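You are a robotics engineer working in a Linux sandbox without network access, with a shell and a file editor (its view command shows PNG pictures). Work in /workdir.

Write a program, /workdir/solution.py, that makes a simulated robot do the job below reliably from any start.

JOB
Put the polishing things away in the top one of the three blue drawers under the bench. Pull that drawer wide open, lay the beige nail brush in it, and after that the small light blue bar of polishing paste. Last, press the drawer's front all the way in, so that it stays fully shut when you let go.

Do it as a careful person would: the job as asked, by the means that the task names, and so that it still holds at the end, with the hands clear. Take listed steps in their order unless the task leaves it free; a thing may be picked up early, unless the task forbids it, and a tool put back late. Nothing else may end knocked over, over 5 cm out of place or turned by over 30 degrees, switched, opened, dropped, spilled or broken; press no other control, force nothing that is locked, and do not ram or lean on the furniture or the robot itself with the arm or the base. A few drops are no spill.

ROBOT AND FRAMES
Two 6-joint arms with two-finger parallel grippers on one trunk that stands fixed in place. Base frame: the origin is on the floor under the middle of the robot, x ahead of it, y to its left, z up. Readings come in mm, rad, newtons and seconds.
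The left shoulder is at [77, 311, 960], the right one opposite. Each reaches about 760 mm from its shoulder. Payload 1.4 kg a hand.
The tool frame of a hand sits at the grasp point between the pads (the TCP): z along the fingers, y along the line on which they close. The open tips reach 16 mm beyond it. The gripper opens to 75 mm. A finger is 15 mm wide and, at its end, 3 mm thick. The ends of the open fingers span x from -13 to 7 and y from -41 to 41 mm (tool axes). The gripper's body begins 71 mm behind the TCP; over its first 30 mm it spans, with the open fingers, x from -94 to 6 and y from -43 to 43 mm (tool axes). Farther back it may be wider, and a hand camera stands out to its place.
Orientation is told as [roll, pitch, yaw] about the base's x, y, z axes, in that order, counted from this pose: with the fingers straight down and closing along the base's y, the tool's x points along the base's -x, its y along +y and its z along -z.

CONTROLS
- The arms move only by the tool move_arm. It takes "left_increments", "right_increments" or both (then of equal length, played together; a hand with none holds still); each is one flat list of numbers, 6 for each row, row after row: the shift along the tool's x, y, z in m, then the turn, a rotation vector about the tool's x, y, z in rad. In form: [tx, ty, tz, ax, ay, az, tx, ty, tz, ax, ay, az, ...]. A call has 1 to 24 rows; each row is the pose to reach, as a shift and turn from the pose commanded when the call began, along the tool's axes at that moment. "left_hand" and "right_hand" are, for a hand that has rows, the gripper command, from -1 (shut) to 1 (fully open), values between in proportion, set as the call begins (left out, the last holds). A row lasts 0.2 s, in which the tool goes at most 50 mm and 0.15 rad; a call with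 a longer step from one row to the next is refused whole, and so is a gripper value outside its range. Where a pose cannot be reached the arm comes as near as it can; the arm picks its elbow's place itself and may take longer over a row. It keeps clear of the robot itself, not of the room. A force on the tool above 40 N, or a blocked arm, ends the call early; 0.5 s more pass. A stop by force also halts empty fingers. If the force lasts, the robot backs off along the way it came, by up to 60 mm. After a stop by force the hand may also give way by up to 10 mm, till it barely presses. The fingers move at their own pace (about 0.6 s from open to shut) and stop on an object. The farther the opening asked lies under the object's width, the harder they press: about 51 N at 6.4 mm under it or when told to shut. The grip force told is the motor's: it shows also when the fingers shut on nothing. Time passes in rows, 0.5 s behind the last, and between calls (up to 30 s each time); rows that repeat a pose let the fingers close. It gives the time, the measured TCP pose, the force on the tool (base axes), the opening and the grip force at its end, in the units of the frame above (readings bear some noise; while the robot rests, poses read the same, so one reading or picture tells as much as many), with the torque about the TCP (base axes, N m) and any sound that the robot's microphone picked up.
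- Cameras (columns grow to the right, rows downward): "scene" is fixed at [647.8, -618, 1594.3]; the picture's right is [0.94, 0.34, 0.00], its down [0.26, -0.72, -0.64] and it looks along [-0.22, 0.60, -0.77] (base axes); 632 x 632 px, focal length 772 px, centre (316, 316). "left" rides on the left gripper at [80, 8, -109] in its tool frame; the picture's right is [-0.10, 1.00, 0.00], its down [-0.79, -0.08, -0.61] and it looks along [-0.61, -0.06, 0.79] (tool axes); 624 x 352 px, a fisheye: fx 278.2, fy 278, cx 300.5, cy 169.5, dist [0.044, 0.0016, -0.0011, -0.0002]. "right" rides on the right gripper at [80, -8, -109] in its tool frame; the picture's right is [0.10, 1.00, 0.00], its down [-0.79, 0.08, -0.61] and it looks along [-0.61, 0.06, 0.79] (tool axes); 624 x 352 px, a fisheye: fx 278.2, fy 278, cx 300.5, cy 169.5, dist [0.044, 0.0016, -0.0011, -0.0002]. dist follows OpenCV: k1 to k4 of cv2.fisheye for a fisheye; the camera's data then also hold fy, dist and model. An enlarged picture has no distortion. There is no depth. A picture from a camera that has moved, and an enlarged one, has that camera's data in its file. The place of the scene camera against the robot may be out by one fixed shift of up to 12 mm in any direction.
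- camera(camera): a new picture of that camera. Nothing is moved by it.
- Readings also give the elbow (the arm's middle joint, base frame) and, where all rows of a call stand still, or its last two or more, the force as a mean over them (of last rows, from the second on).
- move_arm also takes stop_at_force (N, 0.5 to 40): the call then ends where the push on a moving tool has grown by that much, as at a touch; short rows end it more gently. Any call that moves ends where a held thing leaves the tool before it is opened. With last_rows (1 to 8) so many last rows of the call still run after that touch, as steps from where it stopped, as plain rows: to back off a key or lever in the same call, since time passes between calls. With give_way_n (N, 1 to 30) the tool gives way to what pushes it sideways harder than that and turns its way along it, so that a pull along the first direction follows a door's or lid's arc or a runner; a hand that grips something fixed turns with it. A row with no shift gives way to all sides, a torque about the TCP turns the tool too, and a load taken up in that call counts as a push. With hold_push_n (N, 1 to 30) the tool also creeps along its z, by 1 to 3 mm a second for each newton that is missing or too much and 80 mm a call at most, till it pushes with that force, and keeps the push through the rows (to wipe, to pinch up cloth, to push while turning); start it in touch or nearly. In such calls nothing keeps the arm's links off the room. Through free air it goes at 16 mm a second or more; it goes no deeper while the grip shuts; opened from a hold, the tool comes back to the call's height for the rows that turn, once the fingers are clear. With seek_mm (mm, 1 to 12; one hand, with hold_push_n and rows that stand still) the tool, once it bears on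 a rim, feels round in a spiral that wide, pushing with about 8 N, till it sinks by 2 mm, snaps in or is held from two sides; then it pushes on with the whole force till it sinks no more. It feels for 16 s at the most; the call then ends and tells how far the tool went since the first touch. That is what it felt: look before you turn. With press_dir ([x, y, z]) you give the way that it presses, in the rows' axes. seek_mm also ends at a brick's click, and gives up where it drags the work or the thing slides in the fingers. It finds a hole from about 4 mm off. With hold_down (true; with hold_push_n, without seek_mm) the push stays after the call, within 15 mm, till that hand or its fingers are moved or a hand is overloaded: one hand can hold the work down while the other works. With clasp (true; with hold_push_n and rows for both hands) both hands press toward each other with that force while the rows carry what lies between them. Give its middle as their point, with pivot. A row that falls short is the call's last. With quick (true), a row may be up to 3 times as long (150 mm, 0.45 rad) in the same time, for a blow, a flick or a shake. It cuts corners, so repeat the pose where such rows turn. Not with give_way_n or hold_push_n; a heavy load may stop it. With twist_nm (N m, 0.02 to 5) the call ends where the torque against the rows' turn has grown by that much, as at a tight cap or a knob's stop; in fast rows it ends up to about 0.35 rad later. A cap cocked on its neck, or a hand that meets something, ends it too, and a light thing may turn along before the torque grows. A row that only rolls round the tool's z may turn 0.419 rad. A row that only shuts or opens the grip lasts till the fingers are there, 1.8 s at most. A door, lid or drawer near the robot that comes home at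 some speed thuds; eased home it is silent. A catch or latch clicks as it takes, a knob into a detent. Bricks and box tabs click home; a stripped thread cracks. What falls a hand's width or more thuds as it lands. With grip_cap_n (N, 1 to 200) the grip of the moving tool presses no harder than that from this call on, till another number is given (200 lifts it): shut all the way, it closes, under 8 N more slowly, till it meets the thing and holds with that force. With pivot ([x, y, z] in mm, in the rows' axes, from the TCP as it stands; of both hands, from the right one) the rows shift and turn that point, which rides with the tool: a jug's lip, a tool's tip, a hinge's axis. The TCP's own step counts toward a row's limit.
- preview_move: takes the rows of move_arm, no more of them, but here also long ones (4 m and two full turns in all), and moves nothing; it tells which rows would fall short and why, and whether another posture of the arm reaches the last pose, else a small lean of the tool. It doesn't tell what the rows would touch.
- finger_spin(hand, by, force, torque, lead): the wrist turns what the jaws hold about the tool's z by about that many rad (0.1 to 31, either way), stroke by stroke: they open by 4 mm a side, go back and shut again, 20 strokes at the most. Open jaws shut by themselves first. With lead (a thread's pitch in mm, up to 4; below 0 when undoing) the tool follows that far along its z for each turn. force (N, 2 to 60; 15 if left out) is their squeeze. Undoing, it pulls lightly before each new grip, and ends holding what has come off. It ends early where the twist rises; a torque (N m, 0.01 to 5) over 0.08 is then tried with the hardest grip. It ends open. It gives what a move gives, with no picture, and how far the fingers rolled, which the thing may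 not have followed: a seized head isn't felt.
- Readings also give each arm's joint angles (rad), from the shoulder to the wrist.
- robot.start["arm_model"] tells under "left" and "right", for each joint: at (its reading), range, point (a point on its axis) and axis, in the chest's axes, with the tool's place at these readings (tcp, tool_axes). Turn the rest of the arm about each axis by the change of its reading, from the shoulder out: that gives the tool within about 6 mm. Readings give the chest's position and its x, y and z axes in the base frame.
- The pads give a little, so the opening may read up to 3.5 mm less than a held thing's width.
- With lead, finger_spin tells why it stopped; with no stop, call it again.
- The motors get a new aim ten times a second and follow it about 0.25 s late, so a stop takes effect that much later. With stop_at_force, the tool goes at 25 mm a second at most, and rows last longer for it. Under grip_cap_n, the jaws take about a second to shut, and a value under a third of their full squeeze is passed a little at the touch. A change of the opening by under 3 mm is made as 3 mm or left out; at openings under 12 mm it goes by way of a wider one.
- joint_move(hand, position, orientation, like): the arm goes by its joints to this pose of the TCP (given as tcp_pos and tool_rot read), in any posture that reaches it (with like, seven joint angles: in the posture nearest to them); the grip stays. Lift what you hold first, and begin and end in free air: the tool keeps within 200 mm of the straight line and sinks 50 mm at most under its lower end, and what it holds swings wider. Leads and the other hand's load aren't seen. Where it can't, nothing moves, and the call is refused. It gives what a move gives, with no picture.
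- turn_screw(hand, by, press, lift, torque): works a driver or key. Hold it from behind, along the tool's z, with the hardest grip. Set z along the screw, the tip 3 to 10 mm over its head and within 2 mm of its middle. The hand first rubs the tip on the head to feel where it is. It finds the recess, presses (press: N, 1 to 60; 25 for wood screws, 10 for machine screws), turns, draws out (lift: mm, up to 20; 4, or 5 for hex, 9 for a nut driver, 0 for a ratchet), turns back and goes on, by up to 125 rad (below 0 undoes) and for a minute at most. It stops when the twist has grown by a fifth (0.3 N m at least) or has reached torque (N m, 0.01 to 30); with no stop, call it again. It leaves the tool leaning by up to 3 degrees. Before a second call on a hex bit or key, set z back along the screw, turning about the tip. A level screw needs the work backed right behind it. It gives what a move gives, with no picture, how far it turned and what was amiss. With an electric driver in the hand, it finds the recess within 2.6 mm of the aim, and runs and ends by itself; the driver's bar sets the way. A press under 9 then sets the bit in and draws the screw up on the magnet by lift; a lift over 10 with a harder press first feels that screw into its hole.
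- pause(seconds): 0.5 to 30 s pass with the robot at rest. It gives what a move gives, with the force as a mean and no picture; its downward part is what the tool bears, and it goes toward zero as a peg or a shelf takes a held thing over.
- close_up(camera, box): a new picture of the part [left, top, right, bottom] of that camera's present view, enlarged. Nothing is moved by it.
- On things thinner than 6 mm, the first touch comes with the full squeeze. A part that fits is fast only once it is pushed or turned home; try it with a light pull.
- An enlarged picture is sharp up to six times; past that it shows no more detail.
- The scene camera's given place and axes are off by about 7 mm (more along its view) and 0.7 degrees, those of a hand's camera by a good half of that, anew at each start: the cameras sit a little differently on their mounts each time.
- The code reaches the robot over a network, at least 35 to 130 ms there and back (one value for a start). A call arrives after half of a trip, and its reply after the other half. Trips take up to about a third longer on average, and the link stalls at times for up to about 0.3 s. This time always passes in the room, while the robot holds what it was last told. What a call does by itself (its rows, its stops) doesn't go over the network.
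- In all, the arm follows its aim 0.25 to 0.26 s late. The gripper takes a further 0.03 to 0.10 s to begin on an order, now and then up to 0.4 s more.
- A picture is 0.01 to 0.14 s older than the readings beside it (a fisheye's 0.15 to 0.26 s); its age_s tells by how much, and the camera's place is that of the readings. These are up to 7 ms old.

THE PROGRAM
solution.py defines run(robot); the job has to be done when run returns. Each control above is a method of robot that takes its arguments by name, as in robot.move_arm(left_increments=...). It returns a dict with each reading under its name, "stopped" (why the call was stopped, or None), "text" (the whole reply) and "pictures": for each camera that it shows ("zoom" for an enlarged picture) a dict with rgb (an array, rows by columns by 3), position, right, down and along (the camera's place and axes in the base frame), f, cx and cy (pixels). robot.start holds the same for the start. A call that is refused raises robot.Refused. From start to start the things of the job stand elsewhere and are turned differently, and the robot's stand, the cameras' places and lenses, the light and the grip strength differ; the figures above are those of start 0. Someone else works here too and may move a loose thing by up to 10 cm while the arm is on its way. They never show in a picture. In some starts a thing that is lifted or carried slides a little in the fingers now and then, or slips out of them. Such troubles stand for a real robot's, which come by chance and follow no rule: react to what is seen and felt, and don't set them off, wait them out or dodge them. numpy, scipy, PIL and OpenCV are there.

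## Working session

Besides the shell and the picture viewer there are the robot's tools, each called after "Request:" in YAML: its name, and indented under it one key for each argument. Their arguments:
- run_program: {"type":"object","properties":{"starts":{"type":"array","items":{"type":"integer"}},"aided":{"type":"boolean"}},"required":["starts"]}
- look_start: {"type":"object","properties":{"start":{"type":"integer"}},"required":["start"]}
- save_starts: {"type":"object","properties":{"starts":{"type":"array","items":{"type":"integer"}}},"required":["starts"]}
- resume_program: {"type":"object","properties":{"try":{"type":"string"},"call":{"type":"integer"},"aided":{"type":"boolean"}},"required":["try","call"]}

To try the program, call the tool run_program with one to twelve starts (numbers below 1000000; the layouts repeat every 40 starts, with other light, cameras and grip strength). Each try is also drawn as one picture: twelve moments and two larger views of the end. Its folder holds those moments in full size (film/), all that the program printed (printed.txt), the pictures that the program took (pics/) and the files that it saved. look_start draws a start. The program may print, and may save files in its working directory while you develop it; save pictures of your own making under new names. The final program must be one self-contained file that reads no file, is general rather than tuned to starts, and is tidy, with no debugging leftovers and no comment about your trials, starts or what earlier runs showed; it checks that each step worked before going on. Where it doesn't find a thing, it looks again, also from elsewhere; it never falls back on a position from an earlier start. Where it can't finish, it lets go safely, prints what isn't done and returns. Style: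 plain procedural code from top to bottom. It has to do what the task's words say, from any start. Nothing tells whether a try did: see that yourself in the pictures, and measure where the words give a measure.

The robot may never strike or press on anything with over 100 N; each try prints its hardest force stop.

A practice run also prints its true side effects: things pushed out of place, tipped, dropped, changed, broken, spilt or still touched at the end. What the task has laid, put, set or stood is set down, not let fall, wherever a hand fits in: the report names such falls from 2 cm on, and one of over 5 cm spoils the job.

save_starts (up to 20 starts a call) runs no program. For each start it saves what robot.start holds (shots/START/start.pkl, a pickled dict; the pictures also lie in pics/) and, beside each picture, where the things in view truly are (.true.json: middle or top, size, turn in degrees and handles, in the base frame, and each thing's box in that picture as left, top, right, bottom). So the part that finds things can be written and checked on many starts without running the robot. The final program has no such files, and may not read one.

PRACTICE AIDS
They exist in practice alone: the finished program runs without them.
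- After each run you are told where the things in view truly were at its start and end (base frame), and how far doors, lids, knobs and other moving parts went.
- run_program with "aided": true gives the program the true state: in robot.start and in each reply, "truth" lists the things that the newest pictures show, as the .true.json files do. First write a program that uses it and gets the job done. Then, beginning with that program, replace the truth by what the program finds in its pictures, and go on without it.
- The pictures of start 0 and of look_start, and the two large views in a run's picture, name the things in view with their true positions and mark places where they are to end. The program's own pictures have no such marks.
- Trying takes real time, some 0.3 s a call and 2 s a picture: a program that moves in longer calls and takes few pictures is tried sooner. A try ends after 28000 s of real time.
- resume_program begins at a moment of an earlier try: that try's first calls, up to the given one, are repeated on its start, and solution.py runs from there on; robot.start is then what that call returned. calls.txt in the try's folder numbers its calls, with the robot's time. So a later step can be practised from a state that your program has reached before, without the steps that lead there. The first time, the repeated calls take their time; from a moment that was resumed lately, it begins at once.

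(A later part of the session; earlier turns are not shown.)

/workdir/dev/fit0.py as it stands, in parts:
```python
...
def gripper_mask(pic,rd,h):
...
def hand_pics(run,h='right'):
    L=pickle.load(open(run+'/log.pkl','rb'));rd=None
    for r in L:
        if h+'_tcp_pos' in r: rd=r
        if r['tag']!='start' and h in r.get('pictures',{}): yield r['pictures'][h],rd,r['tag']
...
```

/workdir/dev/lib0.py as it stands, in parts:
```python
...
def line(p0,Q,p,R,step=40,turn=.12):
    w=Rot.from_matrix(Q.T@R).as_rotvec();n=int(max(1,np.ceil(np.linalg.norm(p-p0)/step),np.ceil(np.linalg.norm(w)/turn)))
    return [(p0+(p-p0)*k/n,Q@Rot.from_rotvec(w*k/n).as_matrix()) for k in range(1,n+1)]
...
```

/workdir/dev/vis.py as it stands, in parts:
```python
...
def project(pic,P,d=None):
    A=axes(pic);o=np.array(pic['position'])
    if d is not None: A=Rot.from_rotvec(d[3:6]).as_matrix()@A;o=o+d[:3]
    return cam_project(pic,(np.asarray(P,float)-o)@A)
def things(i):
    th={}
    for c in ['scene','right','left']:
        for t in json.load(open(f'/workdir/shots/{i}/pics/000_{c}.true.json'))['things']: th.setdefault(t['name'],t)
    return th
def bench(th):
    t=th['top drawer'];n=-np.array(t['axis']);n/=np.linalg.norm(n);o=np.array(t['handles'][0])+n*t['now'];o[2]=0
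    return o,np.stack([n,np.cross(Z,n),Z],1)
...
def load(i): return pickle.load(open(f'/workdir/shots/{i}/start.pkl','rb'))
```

View /tmp/a.png

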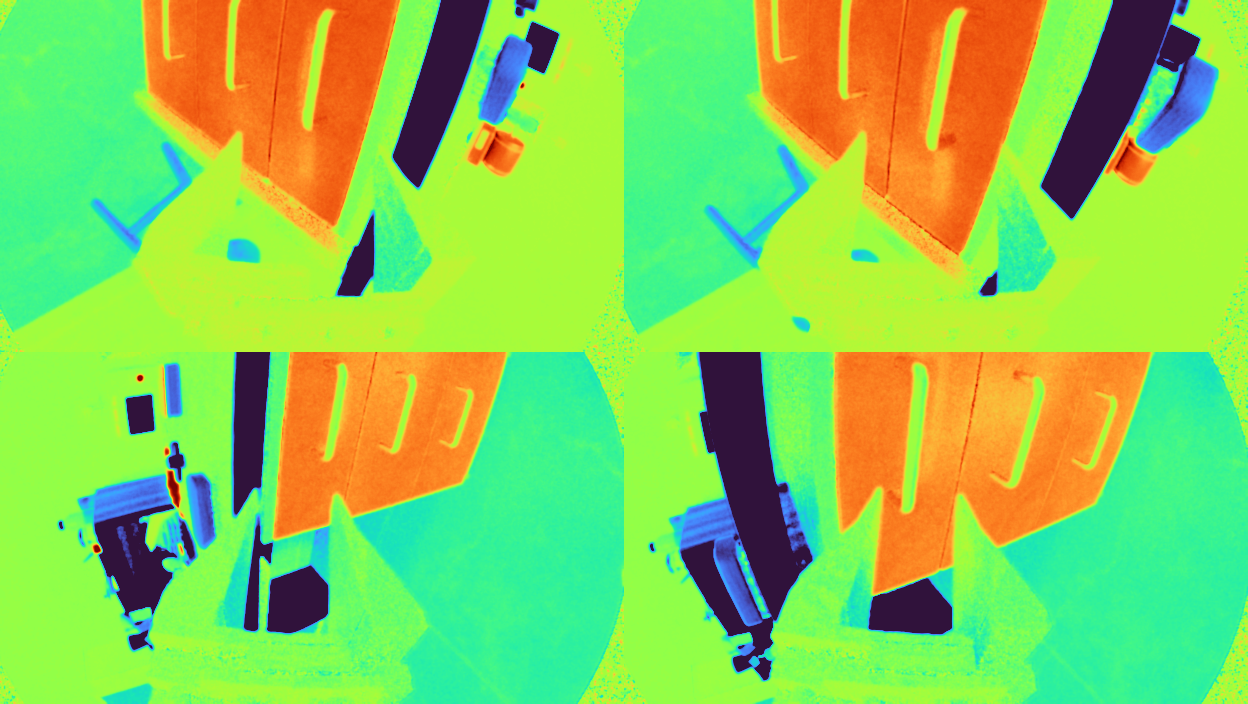

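```bash
cd /workdir; cat > dev/fit1.py <<'E'
from fit0 import *
M=dict(af=30.,w=200.,zt=700.,a_s=-3.,th=5.,st=781.,sb=748.,he=68.,z3=308.,zb=90.,ah=0.,tf=18.,end=-250.)
def chroma(pic):
    f=cv2.GaussianBlur(pic['rgb'].astype(np.float32),(0,0),0.6)
    return np.log((f[...,1]+f[...,2])/2+4)-np.log(f[...,0]+4)
def model(M,cam):
    P=[];T=[];K=[]
    def add(a,b,n,kind):
        a=np.array(a,float);b=np.array(b,float)
        for t in (np.arange(n)+.5)/n: P.append(a+(b-a)*t);T.append((b-a)/np.linalg.norm(b-a));K.append(kind)
    g=M.get;above=cam[2]>790
    add([g('a_s')+g('th')*above,-230,g('st')],[g('a_s')+g('th')*above,700,g('st')],60,1)
    add([g('a_s'),700,g('sb')],[g('a_s'),-230,g('sb')],60,1)
    if (cam[2]-700)/(30-cam[0])<1.2: add([g('af')+g('tf')*(cam[2]>720),-g('w'),g('zt')],[g('af')+g('tf')*(cam[2]>720),g('w'),g('zt')],30,0)
    add([g('af')+g('tf')*(cam[1]>220),g('w'),g('zt')],[g('af')+g('tf')*(cam[1]>220),g('w'),150],30,0)
    add([g('af'),-g('w'),150],[g('af'),-g('w'),g('zt')],30,0)
    add([g('af'),g('w'),g('zb')],[g('af'),-g('w'),g('zb')],10,0)
    for z in (647,511,g('z3')):
        add([g('ah'),-50,z],[g('ah'),50,z],14,2)
        add([1,g('he'),z-1],[1,g('he'),z+1],3,3);add([1,-g('he'),z+1],[1,-g('he'),z-1],3,4)
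    return np.array(P),np.array(T),np.array(K)
def search(pic,C,mask,o,B,P,T,K,d,rng):
    W=o+P@B.T;u=project(pic,W,d);t=project(pic,W+T@B.T,d)-u;t/=np.linalg.norm(t,axis=1)[:,None]+1e-9
    m=np.stack([t[:,1],-t[:,0]],1)
    t=project(pic,W+B[:,1]*np.sign(P[:,1:2]),d)-u;t/=np.linalg.norm(t,axis=1)[:,None]+1e-9
    m=np.where(K[:,None]>=3,t,m)
    dist=np.linalg.norm(W-pic['position'],axis=1);rad=5*pic['f']/dist
    s=np.arange(-rng,rng+.01,.5)
    def smp(off,img=C,order=1):
        q=u[:,None]+m[:,None]*(s[None]+off)[...,None]
        return map_coordinates(img,[q[...,1]-.5,q[...,0]-.5],order=order,cval=np.nan if img is C else 1)
    ins=(smp(.5)+smp(1.5))/2;out=(smp(-.5)+smp(-1.5))/2
    r=rad[:,None]
    bar=(smp(r+1)+smp(-r-1)-smp(np.maximum(r-1,0))-smp(-np.maximum(r-1,0)))/2
    Kk=K[:,None]
    sc=np.where((Kk==0)|(Kk>=3),(ins-out)/.25*(ins>.12),np.where(Kk==1,(out-ins)/.7*(ins<-.4),bar/.2))
    sc=np.nan_to_num(sc)*(smp(0.,mask,0)==0)
    k=sc.argmax(1);ok=(sc.max(1)>.4)&(k>0)&(k<len(s)-1)
    return ok,u+m*s[k][:,None],m
if __name__=='__main__':
    data=[]
    for run,i in [('runs/002_start4',4),('runs/003_start1',1)]:
        o,B=bench(things(i))
        for pic,rd,tag in hand_pics(run):
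            if tag in('inside','in','grip'):continue
            data.append([pic,gripper_mask(pic,rd,'right'),o,B,np.zeros(6),(12,.06)])
    for i in range(20):
        pic=load(i)['pictures']['scene'];o,B=bench(things(i))
        data.append([pic,np.zeros((632,632),np.uint8),o,B,np.zeros(6),(7,.008)])
    L=pickle.load(open('runs/002_start4/log.pkl','rb'));o,B=bench(things(4))
    data.append([L[4]['pictures']['zoom'],np.zeros((632,632),np.uint8),o,B,np.zeros(6),(7,.008)])
    Cs=[chroma(x[0]) for x in data]
    keys=[k for k in M if k not in('end','ah')];m0=np.array([M[k] for k in keys])
    for it,rng in enumerate((30,15,8,5,4,3,3)):
        ms=[]
        for x,C in zip(data,Cs):
            pic,mask,o,B,d,sg=x;cam=(pic['position']-o)@B
            P,T,K=model(M,cam);ok,q,m=search(pic,C,mask,o,B,P,T,K,d,rng);ok&=(K<2)|(it>0);ms.append((ok,q,m,cam,K))
        def res(v):
            MM=dict(M);MM.update(zip(keys,v[:len(keys)]));out=[(v[:len(keys)]-m0)/10]
            for j,(x,(ok,q,m,cam,K)) in enumerate(zip(data,ms)):
                pic,mask,o,B,_,sg=x;d=v[len(keys)+6*j:][:6];P=model(MM,cam)[0]
                out+=[((project(pic,o+P[ok]@B.T,d)-q[ok])*m[ok]).sum(1),d[:3]/sg[0],d[3:]/sg[1]]
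            return np.concatenate(out)
        v=np.r_[[M[k] for k in keys],np.concatenate([x[4] for x in data])]
        n=len(res(v));Sp=np.zeros((n,len(v)),bool);Sp[:,:len(keys)]=1;a=len(keys)
        for j,mm in enumerate(ms):
            b=a+mm[0].sum()+6;Sp[a:b,len(keys)+6*j:len(keys)+6*j+6]=1;a=b
        r=least_squares(res,v,loss='cauchy',f_scale=max(rng/5,.8),x_scale=np.r_[np.ones(len(keys)),np.tile([1,1,1,.002,.002,.002],len(data))],jac_sparsity=Sp,max_nfev=15)
        v=r.x;M.update(zip(keys,np.round(v[:len(keys)],1)))
        for j,x in enumerate(data): x[4]=v[len(keys)+6*j:][:6]
        print({k:float(x) for k,x in M.items()},np.median(abs(r.fun)))
    for x,mm in zip(data,ms): print(np.round(x[4][:3],1),np.round(np.degrees(x[4][3:]),1),[int(mm[0][mm[4]==k].sum()) for k in range(5)])
    pickle.dump([x[4] for x in data],open('dev/cal.pkl','wb'))
E
time python3 dev/fit1.py
```

```text
{'af': 28.2, 'w': 199.3, 'zt': 701.8, 'a_s': -15.3, 'th': -0.2, 'st': 786.9, 'sb': 757.0, 'he': 68.0, 'z3': 308.0, 'zb': 91.3, 'ah': 0.0, 'tf': 15.2, 'end': -250.0} 0.9379228910685427
{'af': 28.1, 'w': 201.0, 'zt': 702.2, 'a_s': -17.5, 'th': 0.7, 'st': 786.5, 'sb': 757.1, 'he': 66.6, 'z3': 309.6, 'zb': 91.9, 'ah': 0.0, 'tf': 13.6, 'end': -250.0} 0.8576656154673379
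{'af': 28.0, 'w': 201.1, 'zt': 701.4, 'a_s': -17.8, 'th': 1.4, 'st': 785.4, 'sb': 757.3, 'he': 65.8, 'z3': 309.6, 'zb': 92.1, 'ah': 0.0, 'tf': 12.9, 'end': -250.0} 0.80341867003633
{'af': 28.1, 'w': 201.3, 'zt': 701.0, 'a_s': -17.8, 'th': 1.6, 'st': 784.9, 'sb': 757.3, 'he': 65.7, 'z3': 309.6, 'zb': 92.2, 'ah': 0.0, 'tf': 12.5, 'end': -250.0} 0.6156508831077153
{'af': 28.3, 'w': 201.4, 'zt': 700.7, 'a_s': -17.7, 'th': 1.6, 'st': 784.6, 'sb': 757.1, 'he': 65.7, 'z3': 309.6, 'zb': 92.3, 'ah': 0.0, 'tf': 12.3, 'end': -250.0} 0.5042934517901063
{'af': 28.4, 'w': 201.4, 'zt': 700.4, 'a_s': -17.6, 'th': 1.5, 'st': 784.4, 'sb': 757.0, 'he': 65.8, 'z3': 309.6, 'zb': 92.4, 'ah': 0.0, 'tf': 12.1, 'end': -250.0} 0.49772464204971956
{'af': 28.5, 'w': 201.5, 'zt': 700.2, 'a_s': -17.6, 'th': 1.6, 'st': 784.2, 'sb': 756.9, 'he': 65.9, 'z3': 309.6, 'zb': 92.4, 'ah': 0.0, 'tf': 12.0, 'end': -250.0} 0.4894502761364154
[-2.  -2.2 -6.3] [-0.3  0.4 -0.1] [8, 13, 0, 0, 0]
[-0.7 -1.3 -6.1] [-0.2  0.3 -0.1] [2, 13, 0, 0, 0]
[-0.1 -0.2 -3.9] [-0.1  0.1 -0. ] [0, 12, 1, 0, 0]
[-4.6 -1.5 -7.9] [-0.4  0.8 -0. ] [18, 9, 38, 0, 0]
[-3.3 -1.4 -8.3] [-0.3  0.6 -0.1] [13, 8, 41, 0, 0]
[-3.8 -0.6 -9.7] [-0.3  0.6  0. ] [16, 6, 41, 0, 0]
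[-2.8  0.4 -2.2] [0.  0.3 0.1] [13, 0, 0, 0, 0]
[-1.  -0.9 -0.2] [0.1 0.  0.2] [15, 100, 42, 0, 0]
[-1.6 -0.1 -1. ] [-0.1  0.2  0.1] [27, 102, 19, 3, 3]
[-0.7 -0.8 -1.1] [-0.4  0.2  0. ] [29, 56, 28, 7, 0]
[0.4 0.1 0.7] [-0.1  0.1 -0.1] [59, 106, 42, 8, 0]
[ 1.7 -0.4  0.3] [-0.4 -0.4 -0.2] [61, 87, 40, 1, 0]
[0.1 0.1 0. ] [-0.  -0.   0.3] [1, 39, 14, 0, 0]
[1.  0.8 0.6] [ 0.5  0.  -0.1] [61, 101, 42, 0, 3]
[-0.7  0.2 -0. ] [-0.   0.2  0.3] [15, 70, 17, 0, 0]
[1.5 2.6 1.1] [ 0.6 -0.5  0. ] [68, 88, 42, 5, 0]
[ 0.1 -1.3  1.2] [-0.6 -0.  -0.1] [20, 69, 36, 0, 8]
[-1.1 -0.2 -0.1] [ 0.5  0.2 -0.3] [30, 103, 24, 0, 0]
[ 0.9 -0.1  0.4] [ 0.  -0.2  0.1] [0, 71, 42, 0, 0]
[ 1.8 -1.1  2.1] [ 0.2 -0.3 -0.6] [29, 90, 31, 9, 0]
[ 1.7 -0.1  0.5] [ 0.  -0.2 -0.1] [30, 62, 24, 0, 0]
[0.6 0.3 1.6] [ 0.2  0.  -0.1] [22, 88, 40, 0, 0]
[-0.9 -0.4 -0.3] [-0.1  0.2  0.1] [3, 61, 14, 0, 0]
[2.3 0.7 1. ] [ 0.2 -0.4 -0. ] [49, 101, 42, 0, 9]
[-1.1 -1.2 -0.9] [-0.3  0.1  0.3] [41, 68, 42, 5, 0]
[ 1.2 -0.6  0.8] [-0.  -0.6  0.2] [33, 104, 42, 5, 0]
[-0.3  0.2 -0.7] [ 0.2  0.2 -0.2] [26, 74, 42, 3, 6]
[ 0.8 -0.9  1.2] [-0.3 -0.4 -0.2] [60, 40, 13, 0, 0]
real	1m16.121s
user	1m15.323s
sys	0m0.257s
```

```bash
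cd /workdir; cat > dev/fit2.py <<'E'
from fit1 import *
M.update({'af': 28.5, 'w': 201., 'zt': 700., 'a_s': -18., 'th': 3, 'st': 783, 'sb': 757, 'he': 66., 'z3': 309.6, 'zb': 92.4,'tf':15})
data=[]
for run,i in [('runs/002_start4',4),('runs/003_start1',1)]:
    o,B=bench(things(i))
    for pic,rd,tag in hand_pics(run):
        if tag in('inside',):continue
        data.append([pic,gripper_mask(pic,rd,'right'),o,B,np.zeros(6),(12,.06)])
for i in range(20):
    pic=load(i)['pictures']['scene'];o,B=bench(things(i))
    data.append([pic,np.zeros((632,632),np.uint8),o,B,np.zeros(6),(7,.008)])
L=pickle.load(open('runs/002_start4/log.pkl','rb'));o,B=bench(things(4))
data.append([L[4]['pictures']['zoom'],np.zeros((632,632),np.uint8),o,B,np.zeros(6),(7,.008)])
Cs=[chroma(x[0]) for x in data]
keys=[k for k in M if k not in('end','ah')];m0=np.array([M[k] for k in keys]);nk=len(keys)
for it,rng in enumerate((30,20,12,8,5,4,3,3)):
    H=np.eye(nk)/100;g=(np.array([M[k] for k in keys])-m0)/100;st=[]
    for x,C in zip(data,Cs):
        pic,mask,o,B,d,sg=x;cam=(pic['position']-o)@B
        P,T,K=model(M,cam);ok,q,m=search(pic,C,mask,o,B,P,T,K,d,rng);ok&=(K<2)|(it>0);ok&=(K<3)|(it>1)
        f=lambda d,P=P:np.r_[((project(pic,o+P[ok]@B.T,d)-q[ok])*m[ok]).sum(1),d[:3]/sg[0],d[3:]/sg[1]]
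        fs=max(rng/5,.8);r=least_squares(f,d,loss='cauchy',f_scale=fs,x_scale=[1,1,1,.003,.003,.003]);d=x[4]=r.x
        r0=f(d);w=1/(1+(r0/fs)**2)
        Jd=np.stack([(f(d+np.eye(6)[k]*1e-4)-r0)/1e-4 for k in range(6)],1)
        Jm=np.stack([(f(d,model({**M,k:M[k]+.01},cam)[0])-r0)/.01 for k in keys],1)
        A=Jd.T@(w[:,None]*Jd);Bm=Jd.T@(w[:,None]*Jm)
        H+=Jm.T@(w[:,None]*Jm)-Bm.T@np.linalg.solve(A,Bm);g+=Jm.T@(w*r0)-Bm.T@np.linalg.solve(A,Jd.T@(w*r0))
        st.append((ok,q,K,np.median(abs(r0))))
    if it>1:
        M.update(zip(keys,np.array([M[k] for k in keys])-np.linalg.solve(H,g)));print({k:round(float(x),1) for k,x in M.items()})
for x,mm in zip(data,st): print(np.round(x[4][:3],1),np.round(np.degrees(x[4][3:]),1),[int(mm[0][mm[2]==k].sum()) for k in range(5)],round(mm[3],2))
pickle.dump([x[4] for x in data],open('dev/cal.pkl','wb'))
E
time python3 dev/fit2.py
```

```text
{'af': 32.0, 'w': 202.5, 'zt': 696.5, 'a_s': -14.6, 'th': 2.1, 'st': 777.2, 'sb': 749.6, 'he': 61.6, 'z3': 306.0, 'zb': 86.7, 'ah': 0.0, 'tf': 7.9, 'end': -250.0}
{'af': 32.8, 'w': 202.7, 'zt': 696.1, 'a_s': -13.0, 'th': 2.0, 'st': 775.7, 'sb': 748.0, 'he': 60.8, 'z3': 305.3, 'zb': 84.0, 'ah': 0.0, 'tf': 6.5, 'end': -250.0}
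{'af': 32.8, 'w': 202.5, 'zt': 696.1, 'a_s': -12.8, 'th': 1.4, 'st': 776.0, 'sb': 747.8, 'he': 60.7, 'z3': 305.2, 'zb': 84.0, 'ah': 0.0, 'tf': 6.3, 'end': -250.0}
{'af': 32.8, 'w': 202.3, 'zt': 696.1, 'a_s': -12.6, 'th': 1.0, 'st': 776.3, 'sb': 747.7, 'he': 60.7, 'z3': 305.0, 'zb': 83.9, 'ah': 0.0, 'tf': 6.3, 'end': -250.0}
{'af': 32.9, 'w': 202.3, 'zt': 696.0, 'a_s': -12.5, 'th': 0.7, 'st': 776.5, 'sb': 747.6, 'he': 60.6, 'z3': 304.9, 'zb': 83.7, 'ah': 0.0, 'tf': 6.3, 'end': -250.0}
{'af': 32.9, 'w': 202.2, 'zt': 696.0, 'a_s': -12.4, 'th': 0.6, 'st': 776.5, 'sb': 747.5, 'he': 60.6, 'z3': 304.9, 'zb': 83.5, 'ah': 0.0, 'tf': 6.2, 'end': -250.0}
[ 3.1 -8.5 -7.2] [-2.5  1.4  2.7] [22, 15, 42, 3, 9] 0.18
[  1.8 -11.2  -8.5] [-2.4  1.6  3. ] [17, 14, 41, 3, 9] 0.13
[  1.6 -10.2  -8.8] [-2.7  1.4  2.4] [15, 13, 42, 3, 9] 0.09
[ 9.6  2.3 -6.5] [-2.6  2.5 -1.2] [53, 17, 42, 9, 7] 0.07
[11.7  2.6 -5.6] [-2.5  2.5 -0.4] [38, 21, 42, 9, 7] 0.13
[10.4  2.3 -8.1] [-2.3  2.7 -0.4] [31, 15, 42, 6, 3] 0.05
[10.7  2.8 -9. ] [-2.3  3.  -0.5] [29, 10, 42, 6, 6] 0.19
[ -2.2   2.6 -11.3] [-2.1  3.6 -0.2] [28, 10, 32, 3, 1] 0.24
[ -2.    2.7 -11. ] [-2.3  3.5 -0.2] [29, 10, 31, 3, 2] 0.39
[ 0.9 -6.6  8.5] [-0.1 -0.1  0.1] [16, 103, 42, 0, 0] 0.39
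[-16.2 -52.  -10. ] [ 1.5 -1.2  0.9] [29, 99, 29, 5, 0] 0.42
[ -4.  -14.7  -5.9] [-0.1 -0.1  0.1] [29, 59, 28, 5, 0] 0.31
[1.6 2.3 5.6] [-0.4  0.1 -0.2] [62, 106, 42, 9, 9] 0.48
[-0.4  6.4 -2. ] [-0.7 -0.5 -0.4] [61, 88, 41, 7, 6] 0.36
[-3.  -0.4 -1.3] [-0.1  0.1 -0.2] [1, 36, 14, 0, 0] 0.64
[16.  35.4 -9.3] [-0.   0.5 -0.2] [88, 99, 42, 9, 8] 0.46
[-0.6  1.  -1.9] [ 0.  -0.2  0.5] [16, 62, 23, 0, 0] 0.34
[ 2.6  3.6 -3.6] [ 0.6 -0.6  0.1] [68, 89, 42, 6, 8] 0.47
[ 5.3 -6.8 -6.2] [-0.5  0.2  0. ] [16, 68, 36, 5, 9] 0.5
[ -3.8 -47.   -4.3] [ 1.3 -0.   0.4] [37, 103, 30, 8, 0] 0.05
[  71.7 -206.5 -230.5] [14.3  0.6  3.6] [8, 59, 29, 3, 0] 0.35
[ -5.5 -29.2   1.5] [ 0.7 -0.7 -0.2] [36, 94, 32, 9, 2] 0.07
[  32.5 -104.2  -54.6] [ 2.3  0.1 -0.2] [27, 60, 31, 0, 3] 0.42
[ 20.3 -18.8  -0.2] [0.6 0.5 0.4] [34, 90, 42, 6, 3] 0.48
[  55.3 -136.1   -0.7] [-0.1  4.2  0. ] [10, 46, 24, 0, 0] 0.31
[  4.2 -22.1  -6.1] [ 1.  -0.2  0.2] [47, 100, 42, 5, 9] 0.04
[-2.9 -4.5 -1.4] [-0.3 -0.1  0.3] [44, 68, 42, 6, 7] 0.49
[-11.  -38.8  23.5] [ 0.6 -0.9  0.4] [47, 98, 42, 6, 5] 0.46
[  28.6 -117.6  -35. ] [2.5 0.9 0.3] [31, 67, 41, 0, 6] 0.46
[ 2.5  0.2 -2.3] [-0.5 -0.5 -0.1] [62, 40, 41, 9, 4] 0.46
real	0m7.788s
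user	0m7.550s
sys	0m0.228s
```

```bash
cd /workdir; python3 - <<'E'
s=open('dev/fit2.py').read()
s=s.replace("r=least_squares(f,d,loss='cauchy',f_scale=fs,x_scale=[1,1,1,.003,.003,.003]);d=x[4]=r.x",
"""
        for _ in range(8):
            r0=f(d);w=1/(1+(r0/fs)**2)/max(1,fs)**2/3;w[-6:]=1
            Jd=np.stack([(f(d+np.eye(6)[k]*1e-4)-r0)/1e-4 for k in range(6)],1)
            d=d-np.linalg.solve(Jd.T@(w[:,None]*Jd),Jd.T@(w*r0))
        x[4]=d""").replace("r0=f(d);w=1/(1+(r0/fs)**2)\n","r0=f(d)\n")
s=s.replace("ok&=(K<3)|(it>1)\n","""ok&=(K<3)|(it>1)
        if it>3:
            ss=np.arange(-2,2.01,.25);qq=q[:,None]+m[:,None]*ss[None,:,None];im=cv2.GaussianBlur(pic['rgb'].astype(np.float32),(0,0),.7)
            v=np.stack([map_coordinates(im[...,c],[qq[...,1]-.5,qq[...,0]-.5],order=3) for c in range(3)],-1)
            gm=np.linalg.norm(np.diff(v,axis=1),axis=2)**2;sh=(gm*(ss[1:]-.125)).sum(1)/(gm.sum(1)+1e-9)
            q=q+m*(sh*(K<2))[:,None]
""").replace("(30,20,12,8,5,4,3,3)","(30,20,12,8,5,4,4,3,3,3)")
open('dev/fit2.py','w').write(s)
E
time python3 dev/fit2.py | tail -33
```

```text
{'af': 34.5, 'w': 202.6, 'zt': 695.7, 'a_s': -13.0, 'th': 0.8, 'st': 777.4, 'sb': 748.5, 'he': 60.9, 'z3': 305.1, 'zb': 81.5, 'ah': 0.0, 'tf': 6.3, 'end': -250.0}
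{'af': 34.5, 'w': 202.6, 'zt': 695.7, 'a_s': -13.0, 'th': 0.8, 'st': 777.4, 'sb': 748.5, 'he': 60.9, 'z3': 305.1, 'zb': 81.6, 'ah': 0.0, 'tf': 6.4, 'end': -250.0}
{'af': 34.4, 'w': 202.6, 'zt': 695.7, 'a_s': -13.0, 'th': 0.8, 'st': 777.4, 'sb': 748.5, 'he': 60.9, 'z3': 305.1, 'zb': 81.6, 'ah': 0.0, 'tf': 6.4, 'end': -250.0}
[ 0.4 -7.1 -6.9] [-2.4  1.2  2.2] [23, 16, 42, 3, 9] 0.14
[ -0.2 -10.5  -8.5] [-2.4  1.4  2.6] [16, 13, 41, 3, 9] 0.04
[  0.7 -10.8  -8.5] [-2.6  1.3  2.4] [18, 13, 42, 2, 9] 0.07
[ 8.   2.8 -6. ] [-2.6  2.4 -1.4] [53, 17, 42, 9, 8] 0.09
[10.1  3.6 -5.4] [-2.5  2.3 -0.7] [38, 20, 42, 9, 8] 0.14
[ 9.2  2.7 -8. ] [-2.4  2.5 -0.6] [31, 15, 42, 6, 3] 0.07
[ 9.5  2.9 -8.8] [-2.4  2.8 -0.6] [30, 10, 42, 6, 6] 0.08
[ -3.    2.7 -11.7] [-2.   3.4 -0.4] [28, 8, 32, 3, 2] 0.19
[ -3.2   3.  -11. ] [-2.3  3.4 -0.4] [29, 10, 31, 3, 3] 0.21
[1.7 0.5 1.4] [-0.3 -0.1  0.1] [15, 100, 42, 0, 0] 0.15
[-6.7  1.9 -8.2] [-0.1 -0.4  0.1] [27, 105, 29, 4, 0] 0.2
[-2.6 -2.3 -5. ] [-0.4  0.1 -0.2] [28, 58, 28, 4, 0] 0.18
[ 3.8 -5.5  8.7] [-0.2  0.1 -0. ] [59, 107, 42, 9, 9] 0.32
[ 1.5 -1.8 -2.2] [-0.4 -0.6 -0.1] [61, 86, 41, 7, 6] 0.17
[ 7.  -0.   0.9] [-0.2 -0.6  0.9] [0, 58, 9, 0, 0] 0.45
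[  4.2  15.3 -11.2] [ 0.5  0.  -0.1] [88, 100, 42, 9, 8] 0.19
[-0.6  0.2 -1.6] [-0.1 -0.1  0.3] [15, 70, 24, 0, 0] 0.31
[ 1.5 -2.5  3. ] [ 0.6 -0.7  0.2] [66, 89, 42, 9, 9] 0.23
[ 2.1 -1.7 -1.9] [-0.6  0.1  0. ] [17, 70, 36, 6, 9] 0.42
[ 2.2 -7.1  2.6] [ 0.3  0.6 -0.5] [29, 103, 29, 9, 1] 0.18
[6.4 1.2 2.7] [0.4 0.1 0.1] [24, 71, 41, 3, 0] 0.24
[ 3.3 -4.3  1.8] [ 0.1 -0.3 -0.7] [30, 90, 32, 9, 3] 0.16
[ 4.4 -0.5 -2.1] [ 0.4 -0.9 -0.5] [18, 73, 33, 0, 0] 0.54
[ 8.5 -7.8  4.2] [ 0.   0.1 -0.1] [34, 87, 42, 6, 3] 0.24
[2.4 2.9 2.8] [0.4 0.3 0.2] [14, 55, 11, 0, 0] 0.32
[ 6.8 -6.8 -1.9] [ 0.5 -0.1  0. ] [49, 100, 42, 5, 9] 0.23
[-3.6 -1.2 -2.2] [-0.5 -0.2  0.2] [42, 67, 42, 6, 7] 0.24
[ 4.8 -2.8  0.4] [-0.2 -0.5  0.1] [33, 102, 42, 6, 3] 0.15
[ 1.5  0.3 -2.6] [ 0.3  0.  -0.3] [20, 76, 42, 0, 6] 0.46
[ 1.5 -2.  -1.7] [-0.5 -0.6 -0.1] [61, 40, 41, 9, 3] 0.23
real	0m10.565s
user	0m10.612s
sys	0m0.132s
```

```bash
cd /workdir; cat > dev/g4.py <<'E'
from fit1 import *
L=pickle.load(open('runs/003_start1/log.pkl','rb'));o,B=bench(things(1))
d=pickle.load(open('dev/cal.pkl','rb'))[10]
sc=[r['pictures']['scene'] for r in L if r['tag']=='open2'][0]
hp=[p for p,_,t in hand_pics('runs/003_start1') if t=='inside'][0]
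# refine hand pose from clicked points
pts=np.array([[-320,64,649],[-320,-64,649],[33-320,-202,698],[33-320,202,698],[51-320,-202,698],[51-320,202,698]],float)
obs=np.array([[385,63],[291,48],[174,77],[483,118],[176,90],[478,126]],float)
r=least_squares(lambda d:np.r_[(project(hp,o+pts@B.T,d)-obs).ravel()/2,d[:3]/10,d[3:]/.05],np.zeros(6));print(np.round(r.x,3),np.round(r.fun,1))
ims=[]
for pic,dd,z in[(sc,d,579),(hp,r.x,579),(sc,d,675)]:
    n,e=np.mgrid[100:-340:-.8,240:-240:-.8]
    u=project(pic,o+np.stack([n,e,0*n+z],-1)@B.T,dd).astype(np.float32)
    im=cv2.remap(pic['rgb'],u[...,0]-.5,u[...,1]-.5,cv2.INTER_CUBIC)
    for a in range(-300,101,50):
        y=int((100-a)/.8);cv2.line(im,(0,y),(600,y),(255,0,0),1);cv2.putText(im,str(a),(2,y+12),0,.4,(255,255,0))
    for a in range(-200,201,50):
        x=int((240-a)/.8);cv2.line(im,(x,0),(x,600),(255,0,0),1);cv2.putText(im,str(a),(x,545),0,.4,(255,255,0))
    ims.append(im)
cv2.imwrite('/tmp/a.png',np.hstack(ims)[...,::-1])
E
python3 dev/g4.py
```

```text
[ 0.301 -2.123  1.1   -0.04   0.02  -0.006] [ 1.  -0.6 -0.5  0.1  0.2  0.  -0.3 -0.7 -0.1  0.2 -0.3  1.   0.  -0.2
  0.1 -0.8  0.4 -0.1]
```

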